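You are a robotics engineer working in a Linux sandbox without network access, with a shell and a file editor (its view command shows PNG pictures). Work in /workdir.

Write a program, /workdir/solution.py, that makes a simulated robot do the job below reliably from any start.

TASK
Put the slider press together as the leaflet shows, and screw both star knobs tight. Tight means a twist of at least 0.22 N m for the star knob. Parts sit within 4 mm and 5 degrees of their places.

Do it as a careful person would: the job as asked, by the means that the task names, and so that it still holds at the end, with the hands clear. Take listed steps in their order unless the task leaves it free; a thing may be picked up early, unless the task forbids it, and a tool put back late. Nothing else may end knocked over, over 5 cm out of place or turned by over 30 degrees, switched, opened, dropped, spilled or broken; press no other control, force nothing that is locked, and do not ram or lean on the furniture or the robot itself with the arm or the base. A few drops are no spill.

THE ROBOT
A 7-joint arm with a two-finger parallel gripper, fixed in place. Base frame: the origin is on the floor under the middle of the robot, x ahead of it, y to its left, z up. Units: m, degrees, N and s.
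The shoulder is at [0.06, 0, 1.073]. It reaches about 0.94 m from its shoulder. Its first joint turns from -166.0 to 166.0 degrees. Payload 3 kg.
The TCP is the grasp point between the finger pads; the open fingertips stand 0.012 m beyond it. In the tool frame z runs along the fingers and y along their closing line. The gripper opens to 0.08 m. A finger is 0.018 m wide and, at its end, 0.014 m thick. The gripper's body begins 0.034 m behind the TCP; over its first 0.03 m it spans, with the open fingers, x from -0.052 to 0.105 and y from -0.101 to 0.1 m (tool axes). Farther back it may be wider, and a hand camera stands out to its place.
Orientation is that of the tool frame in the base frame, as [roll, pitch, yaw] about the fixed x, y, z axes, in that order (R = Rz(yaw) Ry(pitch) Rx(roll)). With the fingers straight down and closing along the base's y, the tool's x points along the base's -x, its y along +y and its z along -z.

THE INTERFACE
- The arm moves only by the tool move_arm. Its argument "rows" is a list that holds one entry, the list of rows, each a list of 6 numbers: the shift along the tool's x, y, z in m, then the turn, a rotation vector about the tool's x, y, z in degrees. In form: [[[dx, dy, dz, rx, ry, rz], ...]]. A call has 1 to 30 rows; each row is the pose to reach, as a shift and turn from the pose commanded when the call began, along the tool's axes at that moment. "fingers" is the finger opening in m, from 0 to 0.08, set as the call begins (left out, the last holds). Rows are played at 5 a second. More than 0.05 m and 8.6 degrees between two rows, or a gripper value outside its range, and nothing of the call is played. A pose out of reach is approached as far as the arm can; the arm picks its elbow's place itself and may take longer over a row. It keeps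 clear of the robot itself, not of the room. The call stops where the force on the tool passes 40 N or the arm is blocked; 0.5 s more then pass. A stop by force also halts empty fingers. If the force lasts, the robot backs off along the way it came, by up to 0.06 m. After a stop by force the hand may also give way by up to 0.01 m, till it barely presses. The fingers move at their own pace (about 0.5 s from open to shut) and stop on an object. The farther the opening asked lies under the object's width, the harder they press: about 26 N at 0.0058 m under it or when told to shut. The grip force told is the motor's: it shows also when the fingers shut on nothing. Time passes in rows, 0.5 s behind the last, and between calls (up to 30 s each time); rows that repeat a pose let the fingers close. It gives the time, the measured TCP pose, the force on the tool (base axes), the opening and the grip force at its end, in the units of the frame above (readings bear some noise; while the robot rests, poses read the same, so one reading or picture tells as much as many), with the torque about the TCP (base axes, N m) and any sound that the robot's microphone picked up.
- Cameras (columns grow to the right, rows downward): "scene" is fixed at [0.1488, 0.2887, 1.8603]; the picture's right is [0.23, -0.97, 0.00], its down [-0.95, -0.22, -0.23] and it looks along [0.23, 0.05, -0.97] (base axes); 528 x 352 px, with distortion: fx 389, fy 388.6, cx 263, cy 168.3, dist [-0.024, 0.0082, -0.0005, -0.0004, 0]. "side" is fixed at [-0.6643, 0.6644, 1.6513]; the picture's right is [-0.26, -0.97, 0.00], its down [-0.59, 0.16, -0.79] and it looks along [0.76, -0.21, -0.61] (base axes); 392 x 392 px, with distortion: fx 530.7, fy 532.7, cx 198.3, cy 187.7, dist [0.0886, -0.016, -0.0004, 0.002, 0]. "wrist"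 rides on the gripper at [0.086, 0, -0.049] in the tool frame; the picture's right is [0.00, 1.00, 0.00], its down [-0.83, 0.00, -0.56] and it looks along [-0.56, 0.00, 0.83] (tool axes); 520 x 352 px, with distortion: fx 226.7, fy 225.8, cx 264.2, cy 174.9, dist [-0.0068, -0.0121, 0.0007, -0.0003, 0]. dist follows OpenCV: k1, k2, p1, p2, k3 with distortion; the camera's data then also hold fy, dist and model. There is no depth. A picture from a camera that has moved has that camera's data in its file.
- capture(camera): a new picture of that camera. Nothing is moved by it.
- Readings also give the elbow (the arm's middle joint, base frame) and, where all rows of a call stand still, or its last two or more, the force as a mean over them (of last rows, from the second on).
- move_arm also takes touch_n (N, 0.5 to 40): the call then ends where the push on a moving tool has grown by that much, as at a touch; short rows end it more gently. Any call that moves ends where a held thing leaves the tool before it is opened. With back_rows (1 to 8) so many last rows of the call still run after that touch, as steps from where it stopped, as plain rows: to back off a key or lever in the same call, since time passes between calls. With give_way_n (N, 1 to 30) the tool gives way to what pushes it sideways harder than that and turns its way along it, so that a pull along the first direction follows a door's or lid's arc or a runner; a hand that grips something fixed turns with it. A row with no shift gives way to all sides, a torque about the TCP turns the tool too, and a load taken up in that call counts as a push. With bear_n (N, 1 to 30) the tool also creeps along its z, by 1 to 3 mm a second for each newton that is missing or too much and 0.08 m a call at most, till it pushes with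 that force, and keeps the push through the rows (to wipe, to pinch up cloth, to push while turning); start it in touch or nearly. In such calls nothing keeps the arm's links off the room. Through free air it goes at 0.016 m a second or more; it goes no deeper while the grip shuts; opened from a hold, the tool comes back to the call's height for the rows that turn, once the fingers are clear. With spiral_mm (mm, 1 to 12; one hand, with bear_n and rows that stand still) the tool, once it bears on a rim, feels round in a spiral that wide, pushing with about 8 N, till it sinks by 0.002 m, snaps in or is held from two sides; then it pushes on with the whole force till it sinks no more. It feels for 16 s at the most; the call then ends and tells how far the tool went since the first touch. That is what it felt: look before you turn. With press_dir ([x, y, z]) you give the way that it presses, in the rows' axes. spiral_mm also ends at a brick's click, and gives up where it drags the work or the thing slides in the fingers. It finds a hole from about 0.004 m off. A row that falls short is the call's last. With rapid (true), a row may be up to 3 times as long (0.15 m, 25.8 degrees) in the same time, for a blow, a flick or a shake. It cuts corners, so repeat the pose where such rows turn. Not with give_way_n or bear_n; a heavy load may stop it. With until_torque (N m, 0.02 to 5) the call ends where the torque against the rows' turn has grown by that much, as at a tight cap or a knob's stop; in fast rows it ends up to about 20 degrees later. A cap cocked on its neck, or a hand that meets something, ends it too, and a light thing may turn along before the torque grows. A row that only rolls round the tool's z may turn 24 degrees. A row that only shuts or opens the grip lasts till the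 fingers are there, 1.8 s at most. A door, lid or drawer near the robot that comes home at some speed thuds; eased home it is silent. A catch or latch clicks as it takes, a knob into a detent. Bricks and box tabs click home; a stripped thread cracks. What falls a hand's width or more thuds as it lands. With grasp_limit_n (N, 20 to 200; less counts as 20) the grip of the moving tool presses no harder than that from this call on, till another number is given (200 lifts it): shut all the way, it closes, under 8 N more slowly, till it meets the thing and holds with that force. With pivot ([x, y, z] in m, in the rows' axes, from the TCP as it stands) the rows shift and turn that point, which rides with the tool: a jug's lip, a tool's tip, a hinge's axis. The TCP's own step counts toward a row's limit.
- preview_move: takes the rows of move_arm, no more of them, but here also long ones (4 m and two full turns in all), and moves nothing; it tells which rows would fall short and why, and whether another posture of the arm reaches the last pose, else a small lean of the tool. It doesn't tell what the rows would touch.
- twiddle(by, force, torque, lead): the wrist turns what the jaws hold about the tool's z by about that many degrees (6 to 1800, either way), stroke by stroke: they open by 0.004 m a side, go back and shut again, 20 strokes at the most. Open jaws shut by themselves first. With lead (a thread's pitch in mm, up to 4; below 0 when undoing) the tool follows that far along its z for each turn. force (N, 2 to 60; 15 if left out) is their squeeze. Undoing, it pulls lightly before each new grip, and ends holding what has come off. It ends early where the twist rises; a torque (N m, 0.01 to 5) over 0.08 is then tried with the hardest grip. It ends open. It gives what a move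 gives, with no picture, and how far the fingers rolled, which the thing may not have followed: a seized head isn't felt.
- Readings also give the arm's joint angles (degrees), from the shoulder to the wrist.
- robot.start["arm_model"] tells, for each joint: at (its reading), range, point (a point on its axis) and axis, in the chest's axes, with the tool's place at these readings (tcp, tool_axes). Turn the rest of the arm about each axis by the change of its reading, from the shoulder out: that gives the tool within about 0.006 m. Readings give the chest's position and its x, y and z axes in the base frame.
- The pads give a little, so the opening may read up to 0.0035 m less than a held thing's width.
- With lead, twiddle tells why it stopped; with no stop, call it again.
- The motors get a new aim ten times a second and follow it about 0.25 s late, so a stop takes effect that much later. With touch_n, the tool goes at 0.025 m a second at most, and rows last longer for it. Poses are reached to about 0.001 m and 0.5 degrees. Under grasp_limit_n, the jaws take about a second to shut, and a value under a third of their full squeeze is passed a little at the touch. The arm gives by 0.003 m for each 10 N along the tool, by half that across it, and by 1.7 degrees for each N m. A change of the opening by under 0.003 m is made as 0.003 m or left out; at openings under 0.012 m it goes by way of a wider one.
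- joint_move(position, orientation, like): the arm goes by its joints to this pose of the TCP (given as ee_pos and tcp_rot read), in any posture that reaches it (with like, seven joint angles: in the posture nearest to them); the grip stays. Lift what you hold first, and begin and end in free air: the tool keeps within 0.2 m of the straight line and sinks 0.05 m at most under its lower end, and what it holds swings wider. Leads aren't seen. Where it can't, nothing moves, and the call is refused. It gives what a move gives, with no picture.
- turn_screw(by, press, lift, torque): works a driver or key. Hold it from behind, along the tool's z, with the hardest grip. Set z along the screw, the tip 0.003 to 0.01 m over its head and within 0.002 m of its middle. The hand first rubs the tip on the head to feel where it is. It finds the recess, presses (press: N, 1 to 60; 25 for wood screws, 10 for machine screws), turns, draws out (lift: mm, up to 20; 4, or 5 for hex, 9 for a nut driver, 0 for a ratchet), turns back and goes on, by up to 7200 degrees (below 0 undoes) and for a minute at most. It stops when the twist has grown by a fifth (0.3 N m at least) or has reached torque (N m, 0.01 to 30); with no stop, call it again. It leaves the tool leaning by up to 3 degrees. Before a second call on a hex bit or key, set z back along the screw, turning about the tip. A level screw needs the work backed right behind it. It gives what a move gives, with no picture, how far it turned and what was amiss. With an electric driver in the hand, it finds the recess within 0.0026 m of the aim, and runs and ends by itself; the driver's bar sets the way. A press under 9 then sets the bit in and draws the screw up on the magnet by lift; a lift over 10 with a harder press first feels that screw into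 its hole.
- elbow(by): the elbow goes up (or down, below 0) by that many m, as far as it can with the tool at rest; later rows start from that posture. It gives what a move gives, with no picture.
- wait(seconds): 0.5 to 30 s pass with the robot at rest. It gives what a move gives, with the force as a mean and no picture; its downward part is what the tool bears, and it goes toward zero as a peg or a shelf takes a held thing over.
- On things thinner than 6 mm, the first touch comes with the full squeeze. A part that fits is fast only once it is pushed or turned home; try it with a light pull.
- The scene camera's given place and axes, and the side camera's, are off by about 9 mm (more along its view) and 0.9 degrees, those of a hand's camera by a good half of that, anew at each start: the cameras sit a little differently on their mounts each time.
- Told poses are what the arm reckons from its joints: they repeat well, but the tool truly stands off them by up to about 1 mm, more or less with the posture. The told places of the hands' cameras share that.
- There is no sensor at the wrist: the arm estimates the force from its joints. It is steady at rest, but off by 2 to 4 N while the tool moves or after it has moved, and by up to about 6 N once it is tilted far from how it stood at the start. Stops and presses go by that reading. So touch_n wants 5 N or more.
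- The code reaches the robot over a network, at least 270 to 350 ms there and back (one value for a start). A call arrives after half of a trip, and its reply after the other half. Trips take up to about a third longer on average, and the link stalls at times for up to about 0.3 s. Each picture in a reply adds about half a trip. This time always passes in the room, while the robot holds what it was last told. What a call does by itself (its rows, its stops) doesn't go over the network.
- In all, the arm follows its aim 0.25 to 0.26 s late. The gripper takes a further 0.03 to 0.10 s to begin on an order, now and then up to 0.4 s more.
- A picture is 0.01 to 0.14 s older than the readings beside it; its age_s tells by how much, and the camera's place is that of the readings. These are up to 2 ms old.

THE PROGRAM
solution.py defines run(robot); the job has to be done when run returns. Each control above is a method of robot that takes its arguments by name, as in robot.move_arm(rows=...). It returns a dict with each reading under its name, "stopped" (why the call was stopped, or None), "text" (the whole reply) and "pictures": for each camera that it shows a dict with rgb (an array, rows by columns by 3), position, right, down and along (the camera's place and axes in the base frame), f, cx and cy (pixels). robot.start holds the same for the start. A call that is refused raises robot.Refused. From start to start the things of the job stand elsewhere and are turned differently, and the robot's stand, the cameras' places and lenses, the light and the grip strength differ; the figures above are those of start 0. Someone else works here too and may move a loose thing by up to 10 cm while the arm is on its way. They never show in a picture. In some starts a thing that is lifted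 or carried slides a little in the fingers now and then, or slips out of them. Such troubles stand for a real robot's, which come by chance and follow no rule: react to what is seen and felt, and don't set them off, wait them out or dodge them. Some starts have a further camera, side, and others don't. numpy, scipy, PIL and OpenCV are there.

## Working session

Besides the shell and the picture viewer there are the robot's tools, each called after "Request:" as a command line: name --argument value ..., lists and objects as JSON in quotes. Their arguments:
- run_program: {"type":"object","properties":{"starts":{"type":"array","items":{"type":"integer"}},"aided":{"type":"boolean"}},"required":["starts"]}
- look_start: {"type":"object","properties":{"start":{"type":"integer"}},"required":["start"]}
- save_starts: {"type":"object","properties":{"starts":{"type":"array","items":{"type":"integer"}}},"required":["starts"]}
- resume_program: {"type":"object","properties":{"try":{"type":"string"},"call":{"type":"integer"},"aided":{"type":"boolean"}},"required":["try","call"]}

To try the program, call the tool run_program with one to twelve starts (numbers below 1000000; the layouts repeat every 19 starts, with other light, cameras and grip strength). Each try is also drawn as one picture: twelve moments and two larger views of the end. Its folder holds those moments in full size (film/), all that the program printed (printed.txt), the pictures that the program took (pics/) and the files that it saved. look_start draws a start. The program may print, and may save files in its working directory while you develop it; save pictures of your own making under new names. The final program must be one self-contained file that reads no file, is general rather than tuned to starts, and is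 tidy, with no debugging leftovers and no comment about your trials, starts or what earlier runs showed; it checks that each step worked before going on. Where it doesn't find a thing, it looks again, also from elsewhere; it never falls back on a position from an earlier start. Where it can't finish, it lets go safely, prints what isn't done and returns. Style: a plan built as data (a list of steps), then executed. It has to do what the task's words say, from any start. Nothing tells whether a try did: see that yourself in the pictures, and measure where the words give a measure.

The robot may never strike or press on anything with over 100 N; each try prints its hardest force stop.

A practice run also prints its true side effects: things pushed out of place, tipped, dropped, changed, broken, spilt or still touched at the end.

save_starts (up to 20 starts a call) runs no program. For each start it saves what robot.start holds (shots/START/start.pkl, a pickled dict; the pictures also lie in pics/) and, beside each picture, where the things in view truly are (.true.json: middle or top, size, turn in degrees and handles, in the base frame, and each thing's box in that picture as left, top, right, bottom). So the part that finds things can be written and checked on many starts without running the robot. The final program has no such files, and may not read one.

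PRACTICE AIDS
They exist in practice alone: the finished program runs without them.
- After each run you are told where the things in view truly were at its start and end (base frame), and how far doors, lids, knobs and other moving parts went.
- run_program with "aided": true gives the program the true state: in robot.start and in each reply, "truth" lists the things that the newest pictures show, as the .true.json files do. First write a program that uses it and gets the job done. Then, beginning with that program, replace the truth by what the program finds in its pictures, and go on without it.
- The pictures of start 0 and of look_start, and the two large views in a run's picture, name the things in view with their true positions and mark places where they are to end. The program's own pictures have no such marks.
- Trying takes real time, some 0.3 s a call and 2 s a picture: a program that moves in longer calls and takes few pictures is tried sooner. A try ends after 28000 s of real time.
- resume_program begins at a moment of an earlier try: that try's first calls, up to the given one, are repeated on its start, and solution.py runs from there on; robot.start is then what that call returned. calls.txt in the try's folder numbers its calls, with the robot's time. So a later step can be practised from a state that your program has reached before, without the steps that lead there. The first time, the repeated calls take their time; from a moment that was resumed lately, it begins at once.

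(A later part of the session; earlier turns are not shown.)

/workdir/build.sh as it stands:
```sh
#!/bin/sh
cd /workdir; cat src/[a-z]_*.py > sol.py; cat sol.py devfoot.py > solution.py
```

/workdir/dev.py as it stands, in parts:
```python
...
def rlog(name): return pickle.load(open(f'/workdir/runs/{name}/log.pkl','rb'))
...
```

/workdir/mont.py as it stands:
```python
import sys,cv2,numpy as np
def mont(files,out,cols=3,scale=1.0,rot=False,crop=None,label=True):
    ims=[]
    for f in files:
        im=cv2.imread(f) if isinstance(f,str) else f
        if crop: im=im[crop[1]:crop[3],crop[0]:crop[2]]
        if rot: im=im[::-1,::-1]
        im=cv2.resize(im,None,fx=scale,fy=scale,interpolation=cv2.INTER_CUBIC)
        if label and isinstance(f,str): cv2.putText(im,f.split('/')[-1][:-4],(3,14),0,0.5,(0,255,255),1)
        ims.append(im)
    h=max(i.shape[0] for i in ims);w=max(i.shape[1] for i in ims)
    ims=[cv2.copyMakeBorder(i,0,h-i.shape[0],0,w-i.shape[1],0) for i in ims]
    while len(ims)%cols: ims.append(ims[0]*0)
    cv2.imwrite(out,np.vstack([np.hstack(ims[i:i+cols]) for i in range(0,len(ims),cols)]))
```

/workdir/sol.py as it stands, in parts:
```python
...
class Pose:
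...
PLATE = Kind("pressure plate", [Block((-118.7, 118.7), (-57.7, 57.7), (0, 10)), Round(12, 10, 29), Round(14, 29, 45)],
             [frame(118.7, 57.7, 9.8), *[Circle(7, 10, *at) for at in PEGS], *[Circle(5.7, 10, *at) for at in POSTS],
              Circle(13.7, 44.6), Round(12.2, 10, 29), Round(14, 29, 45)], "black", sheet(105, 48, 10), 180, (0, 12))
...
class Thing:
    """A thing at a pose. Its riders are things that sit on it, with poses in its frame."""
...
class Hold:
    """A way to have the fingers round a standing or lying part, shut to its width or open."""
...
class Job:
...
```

```bash
cd /workdir; cat > solution.py <<'E'
def run(robot):
    s = robot.start
    print(s.get("stopped"), s.get("ee_pos"), s.get("contact_force"), s.get("grip_width"))
    print([line for line in s.get("text", "").split("\n") if "stops so far" in line])
E
sed -n '20,48p' runs/032_start1007/trace.txt | cut -c1-250
```

```text
#20 survey/look_at/look/look capture
#21 t44 survey/look_at/travel move_arm {'rows': '14:[-59.9, -5.3, -29.7, 15.0, 16.0, -84.0]', 'fingers': 0.08} -> [503.2, 385.2, 936.0] [179.7, -20.0, 31.0] F[0.4, -0.3, 0.5] T[0.06, 0.2, 0.05] w80.0 g0 j[25.0, 12.0, 15.0, 132.0, -21.0, 17.0, -153.0]
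#22 survey/look_at/look/look capture
   choose n=53568 3.8s floor disc at [235.0, 478.0, 744.0] lean 0 tool [0.0, 0.0, 14.5] roll 20 tilt 0 w51/65 room 7.5 reach 285 effort -3.8
#23 t80 seat/fetch/travel move_arm {'rows': '18:[-189.4, -217.9, -9.9, -20.9, -12.2, 119.5]', 'fingers': 0.065} -> [235.9, 480.1, 880.9] [179.9, 0.3, -90.3] F[-1.0, 1.1, 0.6] T[0.04, 0.1, -0.02] w65.0 g0 j[58.0, 12.0, 12.0, 136.0, -4.0, 33.0, -17.0] 
#24 t81 seat/fetch/travel move_arm {'rows': '2:[1.6, -0.0, 52.6, 0.1, 0.3, -0.3]'} -> [235.8, 478.5, 827.8] [179.8, 0.1, -89.6] F[-1.5, 0.9, 1.6] T[0.03, 0.01, 0.13] w65.0 g0 j[58.0, 19.0, 11.0, 135.0, -8.0, 26.0, -15.0]  
#25 seat/fetch/look/look capture
   confirm floor disc True d [-0.0, -0.21, 0.0] yaw 0.01 at [235.2, 477.6, 744.0] ev 0.88 truth-est [-0.2, 1.4, 0.2] tilt 0/0.0
#26 t84 seat/fetch move_arm {'rows': '4:[-0.0, -0.2, 39.5, 0.2, 0.1, 0.4]', 'touch_n': 12} -> [235.6, 478.5, 787.7] [180.0, -0.3, -90.2] F[-1.4, 0.4, 0.5] T[-0.03, -0.02, 0.02] w65.0 g0 j[60.0, 25.0, 8.0, 134.0, -10.0, 22.0, -12.0]  
#27 t86 seat/fetch move_arm {'rows': '6:[-0.3, -0.3, 29.4, 0.0, -0.3, -0.2]', 'touch_n': 12} -> [236.4, 478.9, 759.3] [179.9, 0.2, -90.2] F[1.1, 0.0, -0.2] T[0.02, 0.25, -0.16] w65.0 g0 j[62.0, 30.0, 6.0, 133.0, -10.0, 18.0, -13.0]  
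#28 t88 seat/fetch/grip move_arm {'rows': '3:[0.0, 0.0, 0.0, 0.0, 0.0, 0.0]', 'fingers': 0.0} -> [236.4, 478.8, 759.0] [179.9, 0.2, -89.8] F[0.2, -0.2, 0.4] T[0.01, 0.25, -0.26] w50.9 g22 j[62.0, 30.0, 6.0, 133.0, -10.0, 18.0, -14.0]  
   choose n=36 0.1s floor disc at [490.0, 323.0, 758.0] lean 0 tool [0.2, 0.1, 15.2] roll 10 tilt 0 w51/60 room 9.3 reach 260 effort 0.0
#29 t91 seat/insert/travel/rise move_arm {'rows': '5:[-0.4, 0.2, -121.0, 0.0, -0.0, 0.0]'} -> [235.5, 478.4, 879.9] [179.8, 0.1, -89.8] F[-0.3, -0.9, 0.9] T[0.19, 0.11, -0.04] w50.9 g22 j[58.0, 12.0, 12.0, 136.0, -4.0, 33.0, -18.0]  
#30 t93 seat/insert/travel move_arm {'rows': '7:[155.3, -255.0, -1.3, 0.2, -0.2, 43.8]'} -> [491.4, 323.1, 881.1] [-179.9, 0.4, -134.0] F[-0.5, 1.2, -0.4] T[-0.15, 0.18, -0.24] w50.9 g22 j[40.0, 15.0, -3.0, 130.0, 1.0, 34.0, -10.0]  
#31 seat/insert/check_hold/look/look capture
   hold floor disc was [0.2, 0.0, 15.2] d [-0.0, -0.0, -0.4] rot [0.0, 0.0, 0.0] ev 0.60 truth-est [0.4, 1.0, -0.3] tilt 0/0.3 
   confirm base True d [-0.06, 0.19, 0.0] yaw -0.24 at [496.4, 384.2, 740.0] ev 0.80 truth-est [0.6, 0.8, -0.5] tilt 0/0.0
#32 t98 seat/insert move_arm {'rows': '6:[0.3, 1.3, 84.1, -0.2, 0.2, -0.2]', 'touch_n': 14} -> [490.6, 324.5, 797.3] [-179.9, 0.4, -133.9] F[-0.3, 0.9, -0.7] T[0.09, 0.26, 0.09] w50.9 g22 j[41.0, 27.0, -4.0, 129.0, 4.0, 24.0, -12.0]  
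#33 seat/insert/check_hold/look/look capture
   hold floor disc was [0.2, 0.0, 15.2] d [-0.0, -0.0, -0.1] rot [0.0, 0.0, 0.0] ev 0.61 truth-est [0.3, 1.5, -0.2] tilt 0/0.3 
#34 t100 seat/insert move_arm {'rows': '2:[0.0, -0.4, 7.4, -0.2, 0.2, -0.1]', 'touch_n': 12} -> [490.7, 324.4, 789.8] [179.9, -0.1, -133.4] F[-0.8, 0.7, 0.1] T[0.0, -0.03, 0.12] w50.9 g22 j[41.0, 28.0, -3.0, 128.0, 4.0, 24.0, -12.0]  
#35 t101 seat/insert move_arm {'rows': '2:[-0.0, -0.2, 6.9, 0.0, -0.3, 0.4]', 'touch_n': 8} -> [490.1, 324.6, 782.3] [179.6, 0.5, -133.9] F[-1.9, -0.3, 0.5] T[0.19, 0.03, -0.05] w50.9 g22 j[40.0, 29.0, -3.0, 128.0, 5.0, 22.0, -13.0]  
#36 t103 seat/insert/press_home/touch_down/touch_down move_arm {'rows': '7:[-0.2, -0.9, 16.3, 0.3, 0.3, -0.1]', 'touch_n': 8} -> [491.6, 324.1, 773.1] [-179.9, 0.3, -133.8] F[0.1, -0.3, -0.3] T[0.07, 0.34, 0.03] w50.9 g22 j[41.0, 30.0, -3.0, 128.0, 4
   touch short 0.2 lateral before [-0.8, 0.3] after [0.7, -0.2]
#37 t105 seat/insert/let_go/grip move_arm {'rows': '3:[0.0, 0.0, 0.0, 0.0, 0.0, 0.0]', 'fingers': 0.0599} -> [491.4, 324.2, 773.0] [179.9, -0.1, -133.8] F[-0.1, -0.2, 1.0] T[-0.03, 0.28, -0.02] w60.0 g0 j[40.0, 30.0, -3.0, 128.0, 4.0, 22.0, -12.0]  
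#38 t106 seat/insert/look_back/rise move_arm {'rows': '3:[0.1, 0.1, -70.0, 0.0, -0.0, 0.0]'} -> [490.3, 324.4, 842.9] [179.9, 0.2, -133.8] F[-0.3, -1.1, -1.2] T[0.23, 0.12, -0.04] w60.0 g0 j[41.0, 20.0, -4.0, 130.0, 3.0, 30.0, -11.0]  
#39 seat/insert/look_back/look/look capture
   confirm base True d [0.22, -0.19, 0.0] yaw -0.05 at [496.6, 384.2, 740.0] ev 0.79 truth-est [0.4, 0.8, -0.5] tilt 0/0.0
   confirm floor disc True d [0.63, 0.16, 0.0] yaw 0.01 at [490.6, 323.4, 758.0] ev 0.84 truth-est [0.4, 1.6, 0.2] tilt 0/0.0
```

Request:
resume_program --try "031_start1007" --call 28

```text
start 1007: the program ran to its end; ended at 88 s after 0 calls; force stops 0; side effects: sp disc1 is still touched; picture: runs/036_start1007/film.png
truly, at the start (base frame, m): press base middle [0.497, 0.385, 0.793], turned -140.0 degrees; floor disc middle [0.072, 0.673, 0.746], turned 72.0 degrees; mould ring middle [0.19, 0.668, 0.763], turned -45.0 degrees; patty punch middle [0.38, 0.623, 0.778], turned -45.0 degrees; floor disc middle [0.235, 0.479, 0.75], turned -45.0 degrees; mould ring middle [0.308, 0.551, 0.763], turned -45.0 degrees; patty punch middle [0.601, 0.183, 0.778], turned -117.0 degrees; floor disc middle [0.261, 0.619, 0.75], turned 19.0 degrees; mould ring middle [0.262, 0.74, 0.763], turned -45.0 degrees; patty punch middle [0.675, 0.15, 0.778], turned -42.0 degrees; floor disc middle [0.141, 0.594, 0.75], turned 69.0 degrees; mould ring middle [0.321, 0.682, 0.763], turned -45.0 degrees; patty punch middle [0.752, 0.092, 0.778], turned -28.0 degrees; pressure plate middle [0.75, 0.234, 0.767], turned -42.0 degrees; spacer sleeve middle [0.581, 0.093, 0.775], turned -121.0 degrees; spacer sleeve middle [0.717, 0.016, 0.775], turned 100.0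 degrees
truly, at the end (base frame, m): press base middle [0.497, 0.385, 0.793], turned -140.0 degrees; floor disc middle [0.072, 0.673, 0.746], turned 72.0 degrees; mould ring middle [0.19, 0.668, 0.763], turned -45.0 degrees; patty punch middle [0.38, 0.623, 0.778], turned -45.0 degrees; floor disc middle [0.235, 0.479, 0.75], turned -45.0 degrees; mould ring middle [0.308, 0.551, 0.763], turned -45.0 degrees; patty punch middle [0.601, 0.183, 0.778], turned -117.0 degrees; floor disc middle [0.261, 0.619, 0.75], turned 19.0 degrees; mould ring middle [0.262, 0.74, 0.763], turned -45.0 degrees; patty punch middle [0.675, 0.15, 0.778], turned -42.0 degrees; floor disc middle [0.141, 0.594, 0.75], turned 69.0 degrees; mould ring middle [0.321, 0.682, 0.763], turned -45.0 degrees; patty punch middle [0.752, 0.092, 0.778], turned -28.0 degrees; pressure plate middle [0.75, 0.234, 0.767], turned -42.0 degrees; spacer sleeve middle [0.581, 0.093, 0.775], turned -121.0 degrees; spacer sleeve middle [0.717, 0.016, 0.775], turned 100.0 degrees
None [0.2353, 0.4783, 0.7582] [-1.3, 0.6, 1.1] 0.0505
[]
```

```bash
cd /workdir; cp old/final_443a32bd.py solution.py
```

```text
(no output)
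```

```bash
cd /workdir; cat > solution.py <<'E'
def run(robot):
    s = robot.start
    print(s.get("stopped"), s.get("ee_pos"), s.get("contact_force"), s.get("grip_width"))
    print([line for line in s.get("text", "").split("\n") if "stops so far" in line])
E
grep -h "touch_down" runs/032_start1007/trace.txt | sed -E "s/.* t([0-9]+) .*'rows': '([0-9]+):.*-> (\[[^]]*\]).* (F\[[^]]*\]).*\] ([^]]*)$/\1 \2 \3 \4 \5/" | cut -c1-110
```

```text
103 7 [491.6, 324.1, 773.1] F[0.1, -0.3, -0.3] stopped in row 7: the force on the tool changed by as much as w
140 7 [436.4, 389.3, 772.0] F[0.9, 0.1, 2.0] stopped in row 7: the force on the tool changed by as much as was
174 7 [558.7, 380.7, 771.9] F[-1.3, -0.6, 2.2] stopped in row 7: the force on the tool changed by as much as w
209 8 [503.1, 446.8, 773.0] F[0.0, 1.2, 0.7] stopped in row 8: the force on the tool changed by as much as was
244 10 [491.0, 325.2, 792.9] F[-2.8, 0.0, 1.1] stopped in row 10: the force on the tool changed by as much as 
280 9 [436.4, 388.9, 791.9] F[-0.7, 1.9, 0.7] stopped in row 9: the force on the tool changed by as much as wa
312 10 [559.0, 381.3, 793.0] F[-0.3, 2.6, 0.5] stopped in row 10: the force on the tool changed by as much as 
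346 10 [503.8, 446.5, 794.1] F[-1.0, -0.7, 2.2] stopped in row 9: the force on the tool changed by as much as 
348 6 [504.3, 446.8, 793.8] F[-1.1, -0.6, 1.8] stopped in row 6: the force on the tool changed by as much as w
468 15 [490.6, 325.3, 811.9] F[-2.2, 0.4, 3.6] stopped in row 15: the force on the tool changed by as much as 
505 15 [436.1, 390.6, 812.6] F[-1.3, 1.6, 1.1] stopped in row 15: the force on the tool changed by as much as 
540 16 [558.2, 382.3, 812.2] F[-1.0, -0.4, 2.0] stopped in row 16: the force on the tool changed by as much as
572 15 [503.2, 447.8, 812.2] F[-0.9, -0.3, 1.5] stopped in row 15: the force on the tool changed by as much as
607 30 [417.9, 319.5, 838.1] F[1.6, 2.0, -1.0]  
609 10 [418.2, 319.4, 819.9] F[-1.0, 0.0, 0.3] stopped in row 10: the force on the tool changed by as much as 
646 30 [576.3, 451.8, 836.1] F[-0.5, 0.6, 0.1]  
649 11 [576.6, 451.7, 816.2] F[-0.9, -0.5, 1.4] stopped in row 11: the force on the tool changed by as much as
679 16 [497.3, 385.8, 857.2] F[0.0, 0.5, -3.0] stopped in row 16: the force on the tool changed by as much as 
707 9 [417.8, 318.6, 863.1] F[-0.3, -0.7, 1.4] stopped in row 5: the force on the tool changed by as much as w
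710 10 [417.3, 318.3, 855.4] F[-0.1, -0.3, 2.2] stopped in row 10: the force on the tool changed by as much as
930 9 [576.6, 451.6, 855.0] F[0.2, 0.6, 1.3] stopped in row 8: the force on the tool changed by as much as was
```

Request:
resume_program --try "031_start1007" --call 187

```text
start 1007: the program ran to its end; ended at 406 s after 0 calls; force stops 1, the hardest at 40 N; side effects: none; picture: runs/037_start1007/film.png
truly, at the start (base frame, m): press base middle [0.497, 0.385, 0.793], turned -140.0 degrees; floor disc middle [0.072, 0.673, 0.746], turned 72.0 degrees; mould ring middle [0.19, 0.668, 0.763], turned -45.0 degrees; patty punch middle [0.38, 0.623, 0.778], turned -45.0 degrees; floor disc middle [0.235, 0.479, 0.75], turned -45.0 degrees; mould ring middle [0.308, 0.551, 0.763], turned -45.0 degrees; patty punch middle [0.601, 0.183, 0.778], turned -117.0 degrees; floor disc middle [0.261, 0.619, 0.75], turned 19.0 degrees; mould ring middle [0.262, 0.74, 0.763], turned -45.0 degrees; patty punch middle [0.675, 0.15, 0.778], turned -42.0 degrees; floor disc middle [0.141, 0.594, 0.75], turned 69.0 degrees; mould ring middle [0.321, 0.682, 0.763], turned -45.0 degrees; patty punch middle [0.752, 0.092, 0.778], turned -28.0 degrees; pressure plate middle [0.75, 0.234, 0.767], turned -42.0 degrees; spacer sleeve middle [0.581, 0.093, 0.775], turned -121.0 degrees; spacer sleeve middle [0.717, 0.016, 0.775], turned 100.0 degrees
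truly, at the end (base frame, m): press base middle [0.497, 0.385, 0.793], turned -140.0 degrees; floor disc middle [0.435, 0.389, 0.764], turned -6.0 degrees; mould ring middle [0.435, 0.389, 0.777], turned -18.0 degrees; patty punch middle [0.38, 0.623, 0.778], turned -45.0 degrees; floor disc middle [0.49, 0.324, 0.764], turned -91.0 degrees; mould ring middle [0.557, 0.381, 0.777], turned -74.0 degrees; patty punch middle [0.601, 0.183, 0.778], turned -117.0 degrees; floor disc middle [0.558, 0.381, 0.764], turned -8.0 degrees; mould ring middle [0.502, 0.447, 0.777], turned -133.0 degrees; patty punch middle [0.675, 0.15, 0.778], turned -42.0 degrees; floor disc middle [0.502, 0.447, 0.764], turned 16.0 degrees; mould ring middle [0.489, 0.324, 0.777], turned -86.0 degrees; patty punch middle [0.752, 0.092, 0.778], turned -28.0 degrees; pressure plate middle [0.75, 0.234, 0.767], turned -42.0 degrees; spacer sleeve middle [0.581, 0.093, 0.775], turned -121.0 degrees; spacer sleeve middle [0.717, 0.016, 0.775], turned 100.0 degrees
None [0.502, 0.4465, 0.863] [-2.2, 0.3, 0.7] 0.0682
[]
```

```bash
cd /workdir; cp old/final_443a32bd.py solution.py
```

```text
(no output)
```

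```bash
cd /workdir; cat > solution.py <<'E'
def run(robot):
    s = robot.start
    print(s.get("stopped"), s.get("ee_pos"), s.get("contact_force"), s.get("grip_width"))
E
grep -E "^#(3[0-9]|[4-9][0-9]|1[0-8][0-9]) " runs/032_start1007/trace.txt | awk '{print $1,$2,$3}' | sed -n '1,30p' | tr '\n' ';'
```

```text
#30 t93 seat/insert/travel;#31 seat/insert/check_hold/look/look capture;#32 t98 seat/insert;#33 seat/insert/check_hold/look/look capture;#34 t100 seat/insert;#35 t101 seat/insert;#36 t103 seat/insert/press_home/touch_down/touch_down;#37 t105 seat/insert/let_go/grip;#38 t106 seat/insert/look_back/rise;#39 seat/insert/look_back/look/look capture;#40 t112 seat/fetch/travel/rise;#41 t115 seat/fetch/travel;#42 t117 seat/fetch/travel;#43 seat/fetch/look/look capture;#44 t120 seat/fetch;#45 t122 seat/fetch;#46 t124 seat/fetch/grip;#47 t126 seat/insert/travel/rise;#48 t130 seat/insert/travel;#49 seat/insert/check_hold/look/look capture;#50 t135 seat/insert;#51 seat/insert/check_hold/look/look capture;#52 t136 seat/insert;#53 t138 seat/insert;#54 t140 seat/insert/press_home/touch_down/touch_down;#55 t142 seat/insert/let_go/grip;#56 t143 seat/insert/look_back/rise;#57 seat/insert/look_back/look/look capture;#58 t147 seat/fetch/travel/rise;#59 t150 seat/fetch/travel;
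```

Request:
resume_program --try "031_start1007" --call 90

```text
start 1007: the program ran to its end; ended at 206 s after 0 calls; force stops 1, the hardest at 40 N; side effects: sp disc3 is still touched; picture: runs/038_start1007/film.png
truly, at the start (base frame, m): press base middle [0.497, 0.385, 0.793], turned -140.0 degrees; floor disc middle [0.072, 0.673, 0.746], turned 72.0 degrees; mould ring middle [0.19, 0.668, 0.763], turned -45.0 degrees; patty punch middle [0.38, 0.623, 0.778], turned -45.0 degrees; floor disc middle [0.235, 0.479, 0.75], turned -45.0 degrees; mould ring middle [0.308, 0.551, 0.763], turned -45.0 degrees; patty punch middle [0.601, 0.183, 0.778], turned -117.0 degrees; floor disc middle [0.261, 0.619, 0.75], turned 19.0 degrees; mould ring middle [0.262, 0.74, 0.763], turned -45.0 degrees; patty punch middle [0.675, 0.15, 0.778], turned -42.0 degrees; floor disc middle [0.141, 0.594, 0.75], turned 69.0 degrees; mould ring middle [0.321, 0.682, 0.763], turned -45.0 degrees; patty punch middle [0.752, 0.092, 0.778], turned -28.0 degrees; pressure plate middle [0.75, 0.234, 0.767], turned -42.0 degrees; spacer sleeve middle [0.581, 0.093, 0.775], turned -121.0 degrees; spacer sleeve middle [0.717, 0.016, 0.775], turned 100.0 degrees
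truly, at the end (base frame, m): press base middle [0.497, 0.385, 0.793], turned -140.0 degrees; floor disc middle [0.435, 0.389, 0.764], turned -6.0 degrees; mould ring middle [0.19, 0.668, 0.763], turned -45.0 degrees; patty punch middle [0.38, 0.623, 0.778], turned -45.0 degrees; floor disc middle [0.491, 0.324, 0.764], turned -91.0 degrees; mould ring middle [0.308, 0.551, 0.763], turned -45.0 degrees; patty punch middle [0.601, 0.183, 0.778], turned -117.0 degrees; floor disc middle [0.558, 0.381, 0.764], turned -8.0 degrees; mould ring middle [0.262, 0.74, 0.763], turned -45.0 degrees; patty punch middle [0.675, 0.15, 0.778], turned -42.0 degrees; floor disc middle [0.502, 0.447, 0.764], turned 16.0 degrees; mould ring middle [0.321, 0.682, 0.763], turned -45.0 degrees; patty punch middle [0.752, 0.092, 0.778], turned -28.0 degrees; pressure plate middle [0.75, 0.234, 0.767], turned -42.0 degrees; spacer sleeve middle [0.581, 0.093, 0.775], turned -121.0 degrees; spacer sleeve middle [0.717, 0.016, 0.775], turned 100.0 degrees
stopped in row 6: the force on the tool changed by as much as was asked; the commanded pose now lies on the row's line, as far along as the tool got [0.502, 0.4461, 0.7726] [-1.5, 0.2, 0.9] 0.0512
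```

```bash
cd /workdir; cp old/final_443a32bd.py solution.py
```

```text
(no output)
```

```bash
cd /workdir; cat > solution.py <<'E'
def run(robot):
    s = robot.start
    print(s.get("stopped"), s.get("ee_pos"), s.get("contact_force"), s.get("grip_width"))
E
```

```text
(no output)
```

Request:
resume_program --try "031_start1007" --call 53

```text
start 1007: the program ran to its end; ended at 139 s after 0 calls; force stops 0; side effects: sp disc0 is still touched; picture: runs/039_start1007/film.png
truly, at the start (base frame, m): press base middle [0.497, 0.385, 0.793], turned -140.0 degrees; floor disc middle [0.072, 0.673, 0.746], turned 72.0 degrees; mould ring middle [0.19, 0.668, 0.763], turned -45.0 degrees; patty punch middle [0.38, 0.623, 0.778], turned -45.0 degrees; floor disc middle [0.235, 0.479, 0.75], turned -45.0 degrees; mould ring middle [0.308, 0.551, 0.763], turned -45.0 degrees; patty punch middle [0.601, 0.183, 0.778], turned -117.0 degrees; floor disc middle [0.261, 0.619, 0.75], turned 19.0 degrees; mould ring middle [0.262, 0.74, 0.763], turned -45.0 degrees; patty punch middle [0.675, 0.15, 0.778], turned -42.0 degrees; floor disc middle [0.141, 0.594, 0.75], turned 69.0 degrees; mould ring middle [0.321, 0.682, 0.763], turned -45.0 degrees; patty punch middle [0.752, 0.092, 0.778], turned -28.0 degrees; pressure plate middle [0.75, 0.234, 0.767], turned -42.0 degrees; spacer sleeve middle [0.581, 0.093, 0.775], turned -121.0 degrees; spacer sleeve middle [0.717, 0.016, 0.775], turned 100.0 degrees
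truly, at the end (base frame, m): press base middle [0.497, 0.385, 0.793], turned -140.0 degrees; floor disc middle [0.434, 0.391, 0.774], turned -6.0 degrees; mould ring middle [0.19, 0.668, 0.763], turned -45.0 degrees; patty punch middle [0.38, 0.623, 0.778], turned -45.0 degrees; floor disc middle [0.491, 0.324, 0.764], turned -91.0 degrees; mould ring middle [0.308, 0.551, 0.763], turned -45.0 degrees; patty punch middle [0.601, 0.183, 0.778], turned -117.0 degrees; floor disc middle [0.261, 0.619, 0.75], turned 19.0 degrees; mould ring middle [0.262, 0.74, 0.763], turned -45.0 degrees; patty punch middle [0.675, 0.15, 0.778], turned -42.0 degrees; floor disc middle [0.141, 0.594, 0.75], turned 69.0 degrees; mould ring middle [0.321, 0.682, 0.763], turned -45.0 degrees; patty punch middle [0.752, 0.092, 0.778], turned -28.0 degrees; pressure plate middle [0.75, 0.234, 0.767], turned -42.0 degrees; spacer sleeve middle [0.581, 0.093, 0.775], turned -121.0 degrees; spacer sleeve middle [0.717, 0.016, 0.775], turned 100.0 degrees
None [0.4339, 0.3901, 0.7815] [0.6, 0.0, -0.9] 0.0507
```

Request:
resume_program --try "031_start1007" --call 71

```text
start 1007: the program ran to its end; ended at 172 s after 0 calls; force stops 1, the hardest at 40 N; side effects: sp disc2 is still touched; picture: runs/040_start1007/film.png
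truly, at the start (base frame, m): press base middle [0.497, 0.385, 0.793], turned -140.0 degrees; floor disc middle [0.072, 0.673, 0.746], turned 72.0 degrees; mould ring middle [0.19, 0.668, 0.763], turned -45.0 degrees; patty punch middle [0.38, 0.623, 0.778], turned -45.0 degrees; floor disc middle [0.235, 0.479, 0.75], turned -45.0 degrees; mould ring middle [0.308, 0.551, 0.763], turned -45.0 degrees; patty punch middle [0.601, 0.183, 0.778], turned -117.0 degrees; floor disc middle [0.261, 0.619, 0.75], turned 19.0 degrees; mould ring middle [0.262, 0.74, 0.763], turned -45.0 degrees; patty punch middle [0.675, 0.15, 0.778], turned -42.0 degrees; floor disc middle [0.141, 0.594, 0.75], turned 69.0 degrees; mould ring middle [0.321, 0.682, 0.763], turned -45.0 degrees; patty punch middle [0.752, 0.092, 0.778], turned -28.0 degrees; pressure plate middle [0.75, 0.234, 0.767], turned -42.0 degrees; spacer sleeve middle [0.581, 0.093, 0.775], turned -121.0 degrees; spacer sleeve middle [0.717, 0.016, 0.775], turned 100.0 degrees
truly, at the end (base frame, m): press base middle [0.497, 0.385, 0.793], turned -140.0 degrees; floor disc middle [0.435, 0.389, 0.764], turned -6.0 degrees; mould ring middle [0.19, 0.668, 0.763], turned -45.0 degrees; patty punch middle [0.38, 0.623, 0.778], turned -45.0 degrees; floor disc middle [0.491, 0.324, 0.764], turned -91.0 degrees; mould ring middle [0.308, 0.551, 0.763], turned -45.0 degrees; patty punch middle [0.601, 0.183, 0.778], turned -117.0 degrees; floor disc middle [0.557, 0.382, 0.774], turned -9.0 degrees; mould ring middle [0.262, 0.74, 0.763], turned -45.0 degrees; patty punch middle [0.675, 0.15, 0.778], turned -42.0 degrees; floor disc middle [0.141, 0.594, 0.75], turned 69.0 degrees; mould ring middle [0.321,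 0.682, 0.763], turned -45.0 degrees; patty punch middle [0.752, 0.092, 0.778], turned -28.0 degrees; pressure plate middle [0.75, 0.234, 0.767], turned -42.0 degrees; spacer sleeve middle [0.581, 0.093, 0.775], turned -121.0 degrees; spacer sleeve middle [0.717, 0.016, 0.775], turned 100.0 degrees
None [0.5573, 0.3812, 0.7828] [-0.5, 1.6, 1.1] 0.0508
```

```bash
cd /workdir; cp old/final_443a32bd.py solution.py
```

```text
(no output)
```

```bash
cd /workdir; cat > solution.py <<'E'
def run(robot):
    s = robot.start
    print(s.get("stopped"), s.get("ee_pos"), s.get("contact_force"), s.get("grip_width"))
E
```

```text
(no output)
```

Request:
resume_program --try "031_start1007" --call 54

```text
start 1007: the program ran to its end; ended at 141 s after 0 calls; force stops 1, the hardest at 40 N; side effects: sp disc0 is still touched; picture: runs/041_start1007/film.png
truly, at the start (base frame, m): press base middle [0.497, 0.385, 0.793], turned -140.0 degrees; floor disc middle [0.072, 0.673, 0.746], turned 72.0 degrees; mould ring middle [0.19, 0.668, 0.763], turned -45.0 degrees; patty punch middle [0.38, 0.623, 0.778], turned -45.0 degrees; floor disc middle [0.235, 0.479, 0.75], turned -45.0 degrees; mould ring middle [0.308, 0.551, 0.763], turned -45.0 degrees; patty punch middle [0.601, 0.183, 0.778], turned -117.0 degrees; floor disc middle [0.261, 0.619, 0.75], turned 19.0 degrees; mould ring middle [0.262, 0.74, 0.763], turned -45.0 degrees; patty punch middle [0.675, 0.15, 0.778], turned -42.0 degrees; floor disc middle [0.141, 0.594, 0.75], turned 69.0 degrees; mould ring middle [0.321, 0.682, 0.763], turned -45.0 degrees; patty punch middle [0.752, 0.092, 0.778], turned -28.0 degrees; pressure plate middle [0.75, 0.234, 0.767], turned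 -42.0 degrees; spacer sleeve middle [0.581, 0.093, 0.775], turned -121.0 degrees; spacer sleeve middle [0.717, 0.016, 0.775], turned 100.0 degrees
truly, at the end (base frame, m): press base middle [0.497, 0.385, 0.793], turned -140.0 degrees; floor disc middle [0.434, 0.389, 0.764], turned -6.0 degrees; mould ring middle [0.19, 0.668, 0.763], turned -45.0 degrees; patty punch middle [0.38, 0.623, 0.778], turned -45.0 degrees; floor disc middle [0.491, 0.324, 0.764], turned -91.0 degrees; mould ring middle [0.308, 0.551, 0.763], turned -45.0 degrees; patty punch middle [0.601, 0.183, 0.778], turned -117.0 degrees; floor disc middle [0.261, 0.619, 0.75], turned 19.0 degrees; mould ring middle [0.262, 0.74, 0.763], turned -45.0 degrees; patty punch middle [0.675, 0.15, 0.778], turned -42.0 degrees; floor disc middle [0.141, 0.594, 0.75], turned 69.0 degrees; mould ring middle [0.321, 0.682, 0.763], turned -45.0 degrees; patty punch middle [0.752, 0.092, 0.778], turned -28.0 degrees; pressure plate middle [0.75, 0.234, 0.767], turned -42.0 degrees; spacer sleeve middle [0.581, 0.093, 0.775], turned -121.0 degrees; spacer sleeve middle [0.717, 0.016, 0.775], turned 100.0 degrees
stopped in row 6: the force on the tool passed its limit at 40 N (the readings are from after the stop); the commanded pose is now the measured one [0.4342, 0.3887, 0.7718] [-0.5, 0.7, 0.3] 0.0507
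```

```bash
cd /workdir; cp old/final_443a32bd.py solution.py
```

```text
(no output)
```

```bash
cd /workdir; cat mkresume.py
```

```text
# prints a dev footer that restores the bench as it was at a logged look
from dev import *
r,n=sys.argv[1],int(sys.argv[2]);l=[l for l in rlog(r) if l['n']<=n][-1]
def plain(d): return (d[0],d[1].tolist(),d[2].tolist(),[plain(x) for x in d[3]])
am={k:np.array(v).tolist() for k,v in start(int(r.split('start')[1])%19)['arm_model'].items()}
print(f'''
_S={dict(things=[plain(t) for t in l['things']],mount=[m.tolist() for m in l['mount']],tints=np.array(l['tints'])[-9:].tolist(),am=am)!r}
_K={{k.name:k for k in (BASE,DISC,RING,PUNCH,SLEEVE,PLATE,KNOB,GREY_TRAY,TEAL_TRAY,LEAFLET)}}
_un=lambda d:Thing(_K[d[0]],Pose(np.array(d[1]),np.array(d[2])),[_un(x) for x in d[3]])
_ji2=Job.__init__
def __init__(self,robot):
    robot.start=dict(robot.start);robot.start.setdefault('arm_model',_S['am']);_ji2(self,robot)
    T=[_un(d) for d in _S['things']];b=self.bench;b.base=T[0]
    b.fixtures=[t for t in T if t.kind in(GREY_TRAY,TEAL_TRAY,LEAFLET)];b.loose=[t for t in T[1:] if t not in b.fixtures]
    rig=self.arm.rig;rig.mount=Pose(*map(np.array,_S['mount']));rig.table_tints=_S['tints'];rig.calibrated=True
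    self.remaining=self.remaining[len(b.base.riders):];self.arm.look()
Job.__init__=__init__''')
```

```bash
cd /workdir; ./build.sh; python3 mkresume.py 032_start1000 361 >> solution.py; python3 - >> solution.py <<'E'
from dev import *
l=[l for l in rlog('032_start1000') if l['n']==361][0];h=l['held']
print(f'''
_ji3=Job.__init__
def __init__(self,robot):
    _ji3(self,robot)
    self.held=Thing(PLATE,Pose(np.array({h[1].tolist()}),np.array({h[2].tolist()})))
    self.taken=Hold(self.held,self.arm.tool,.028,.042)
    fetch=self.fetch
    self.fetch=lambda kind: None if self.held else fetch(kind)
Job.__init__=__init__''')
E
python3 -c "import ast;ast.parse(open('/workdir/solution.py').read())"; sed -n '359,362p' runs/032_start1000/calls.txt
```

```text
359 765.0 s move_arm
360 766.0 s move_arm
361 766.4 s capture
362 767.9 s move_arm
```

Request:
resume_program --try "032_start1000" --call 360 --aided true

```text
start 1000: the program ran to its end; ended at 1235 s after 70 calls; force stops 0; side effects: none; picture: runs/042_start1000/film.png
truly, at the start (base frame, m): press base middle [0.475, 0.396, 0.793], turned -28.0 degrees; floor disc middle [0.153, 0.631, 0.75], turned -45.0 degrees; mould ring middle [0.281, 0.767, 0.763], turned 33.0 degrees; patty punch middle [0.071, 0.679, 0.774], turned -178.0 degrees; floor disc middle [0.267, 0.663, 0.75], turned 59.0 degrees; mould ring middle [0.422, 0.664, 0.763], turned -81.0 degrees; patty punch middle [0.644, 0.26, 0.778], turned -45.0 degrees; floor disc middle [0.313, 0.59, 0.75], turned -136.0 degrees; mould ring middle [0.135, 0.742, 0.759], turned -132.0 degrees; patty punch middle [0.703, 0.201, 0.778], turned -45.0 degrees; floor disc middle [0.212, 0.573, 0.75], turned -45.0 degrees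; mould ring middle [0.263, 0.512, 0.763], turned 163.0 degrees; patty punch middle [0.681, 0.104, 0.778], turned -72.0 degrees; pressure plate middle [0.783, 0.281, 0.767], turned -45.0 degrees; spacer sleeve middle [0.736, 0.027, 0.771], turned -179.0 degrees; spacer sleeve middle [0.865, 0.121, 0.771], turned 15.0 degrees
truly, at the end (base frame, m): press base middle [0.474, 0.395, 0.793], turned -28.0 degrees; floor disc middle [0.533, 0.413, 0.764], turned -71.0 degrees; mould ring middle [0.415, 0.379, 0.777], turned 38.0 degrees; patty punch middle [0.493, 0.337, 0.804], turned 126.0 degrees; floor disc middle [0.492, 0.338, 0.764], turned 24.0 degrees; mould ring middle [0.532, 0.413, 0.777], turned -89.0 degrees; patty punch middle [0.416, 0.379, 0.804], turned 20.0 degrees; floor disc middle [0.455, 0.455, 0.764], turned -79.0 degrees; mould ring middle [0.456, 0.455, 0.777], turned -174.0 degrees; patty punch middle [0.456, 0.455, 0.804], turned -29.0 degrees; floor disc middle [0.416, 0.379, 0.764], turned -74.0 degrees; mould ring middle [0.493, 0.337, 0.777], turned 127.0 degrees; patty punch middle [0.533, 0.412, 0.804], turned -27.0 degrees; pressure plate middle [0.475, 0.396, 0.843], turned -28.0 degrees; spacer sleeve middle [0.565, 0.346, 0.789], turned -143.0 degrees; spacer sleeve middle [0.383, 0.444, 0.789], turned -21.0 degrees
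```

```bash
cd /workdir; cp old/final_443a32bd.py solution.py; grep -E "touch short|hold |choose|confirm|TROUBLE" runs/042_start1000/trace.txt | cut -c1-180 | head -30
```

```text
   choose n=2 0.0s pressure plate at [474.0, 396.0, 820.0] lean 0 tool [-0.2, -0.1, 37.9] roll 12 tilt 0 w28/37 room 27.8 reach 235 effort 0.0
   hold pressure plate was [-0.2, -0.1, 37.9] d [3.5, 3.8, -0.8] rot [-5.5, 2.8, -1.9] ev 0.79 truth-est [2.2, 0.4, 0.5] tilt 6/5.9 SLID
   confirm base True d [-0.09, -0.03, 0.0] yaw 0.02 at [473.4, 395.7, 740.0] ev 0.81 truth-est [1.6, 0.3, -0.5] tilt 0/0.0
   hold pressure plate was [3.3, 3.7, 37.2] d [0.1, -0.2, -0.0] rot [-0.1, 0.1, 0.0] ev 0.81 truth-est [1.5, 1.1, 0.5] tilt 0/0.4 
   touch short 0.1 lateral before [-0.2, 0.4] after [-0.1, 0.1]
   confirm base True d [-0.25, -0.13, 0.0] yaw 0.07 at [473.4, 395.4, 740.0] ev 0.74 truth-est [1.6, 0.6, -0.5] tilt 0/0.0
   confirm pressure plate True d [0.29, -0.24, 0.0] yaw -0.18 at [474.0, 395.3, 820.0] ev 0.84 truth-est [2.0, 0.7, 0.5] tilt 0/0.0
   choose n=13392 0.9s star knob at [595.0, 207.0, 744.0] lean 0 tool [0.0, 0.0, 18.0] roll 39 tilt 0 w35/49 room 9.9 reach 223 effort -3.8
   confirm star knob True d [-0.57, 0.31, 0.0] yaw -0.06 at [594.5, 207.6, 744.0] ev 0.79 
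   choose n=36 0.0s star knob at [565.0, 346.0, 838.0] lean 0 tool [0.0, -0.1, 18.4] roll 23 tilt 0 w34/43 room 13.5 reach 194 effort 0.0
   hold star knob was [-0.1, 0.0, 18.4] d [0.0, 0.0, 0.1] rot [0.0, 0.0, 0.0] ev 0.66  
   confirm base True d [0.23, 0.15, 0.0] yaw -0.15 at [473.7, 395.5, 740.0] ev 0.79 truth-est [1.3, 0.5, -0.5] tilt 0/0.0
   hold star knob was [-0.1, 0.0, 18.4] d [-0.0, -0.0, 0.0] rot [0.0, 0.0, 0.0] ev 0.76  
   touch short 7.5 lateral before [-0.2, 0.2] after [0.3, -0.5]
   touch short -0.8 lateral before [0.0, 0.0] after [-0.9, -0.3]
   confirm base True d [0.1, -0.24, 0.0] yaw 0.02 at [473.9, 395.2, 740.0] ev 0.82 truth-est [1.1, 0.8, -0.5] tilt 0/0.0
   confirm star knob True d [-0.84, -0.99, 0.0] yaw 0.10 at [564.0, 345.3, 838.0] ev 0.85 
   confirm base True d [-0.22, 0.04, 0.0] yaw -0.30 at [473.7, 395.3, 740.0] ev 0.80 truth-est [1.3, 0.7, -0.5] tilt 0/0.0
   confirm base True d [-0.09, -0.25, 0.0] yaw 0.17 at [473.6, 395.0, 740.0] ev 0.77 truth-est [0.4, 1.0, -0.5] tilt 0/0.0
   confirm star knob True d [-0.54, -0.52, 0.0] yaw 16.50 at [564.0, 345.2, 830.0] ev 0.82 
   choose n=6696 0.5s star knob at [823.0, 76.0, 740.0] lean 0 tool [0.0, 0.0, 18.0] roll -16 tilt 0 w35/49 room 12.8 reach 32 effort -3.8
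   confirm star knob True d [-0.14, 0.39, 0.0] yaw -0.59 at [823.1, 76.8, 740.0] ev 0.85 
   choose n=36 0.0s star knob at [383.0, 444.0, 838.0] lean 0 tool [-0.0, -0.2, 17.5] roll 24 tilt 0 w35/44 room 13.4 reach 258 effort 0.0
   hold star knob was [-0.1, 0.0, 17.5] d [0.0, -0.0, -0.1] rot [0.0, 0.0, 0.0] ev 0.70  
   confirm base True d [0.03, 0.24, 0.0] yaw 0.04 at [473.6, 395.3, 740.0] ev 0.75 truth-est [0.4, 0.7, -0.5] tilt 0/0.0
   hold star knob was [-0.1, 0.0, 17.5] d [-0.0, 0.0, -0.3] rot [0.0, 0.0, 0.0] ev 0.66  
   touch short -0.4 lateral before [0.0, -0.1] after [-0.5, 0.5]
   confirm base True d [0.35, -0.03, 0.0] yaw -0.02 at [473.7, 395.4, 740.0] ev 0.79 truth-est [0.3, 0.6, -0.5] tilt 0/0.0
   confirm star knob True d [-0.76, -0.32, 0.0] yaw -7.67 at [381.5, 444.3, 838.0] ev 0.80 
   confirm base True d [-0.6, 0.09, 0.0] yaw 0.16 at [473.1, 395.5, 740.0] ev 0.79 truth-est [0.9, 0.5, -0.5] tilt 0/0.0
```

```bash
cd /workdir; ./build.sh; cp sol.py solution.py; cp sol.py old/final2.py; md5sum solution.py; diff old/final_443a32bd.py solution.py; awk 'length>130' solution.py
```

```text
f43b4fd150758fae1983f52488e14988  solution.py
420a421
> ASKEW = np.array([0.003, 0.002, 0.003, 0.05, 0.05, 0.05])
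560a562,575
>     if part.kind is PLATE:
>         settle_askew(part, view, others)
> 
> 
> def settle_askew(part, view, others):
>     """Tries whether a held part has been turned about the grip by more than a fit from its last pose would find."""
>     best, best_fit = part.pose, outline_fit(part, [view], others) + 0.06
>     for angles in grid(span(7, 7), span(7, 7), span(4, 4)):
>         guess = Thing(part.kind, view.tool @ Pose(R=turn("xyz", angles)) @ view.tool.inverse() @ part.pose)
>         refine([guess], [view], others, ASKEW, view.tool.R, reaches=FAR)
>         fit = outline_fit(guess, [view], others)
>         if fit > best_fit:
>             best, best_fit = guess.pose, fit
>     part.pose = best
```

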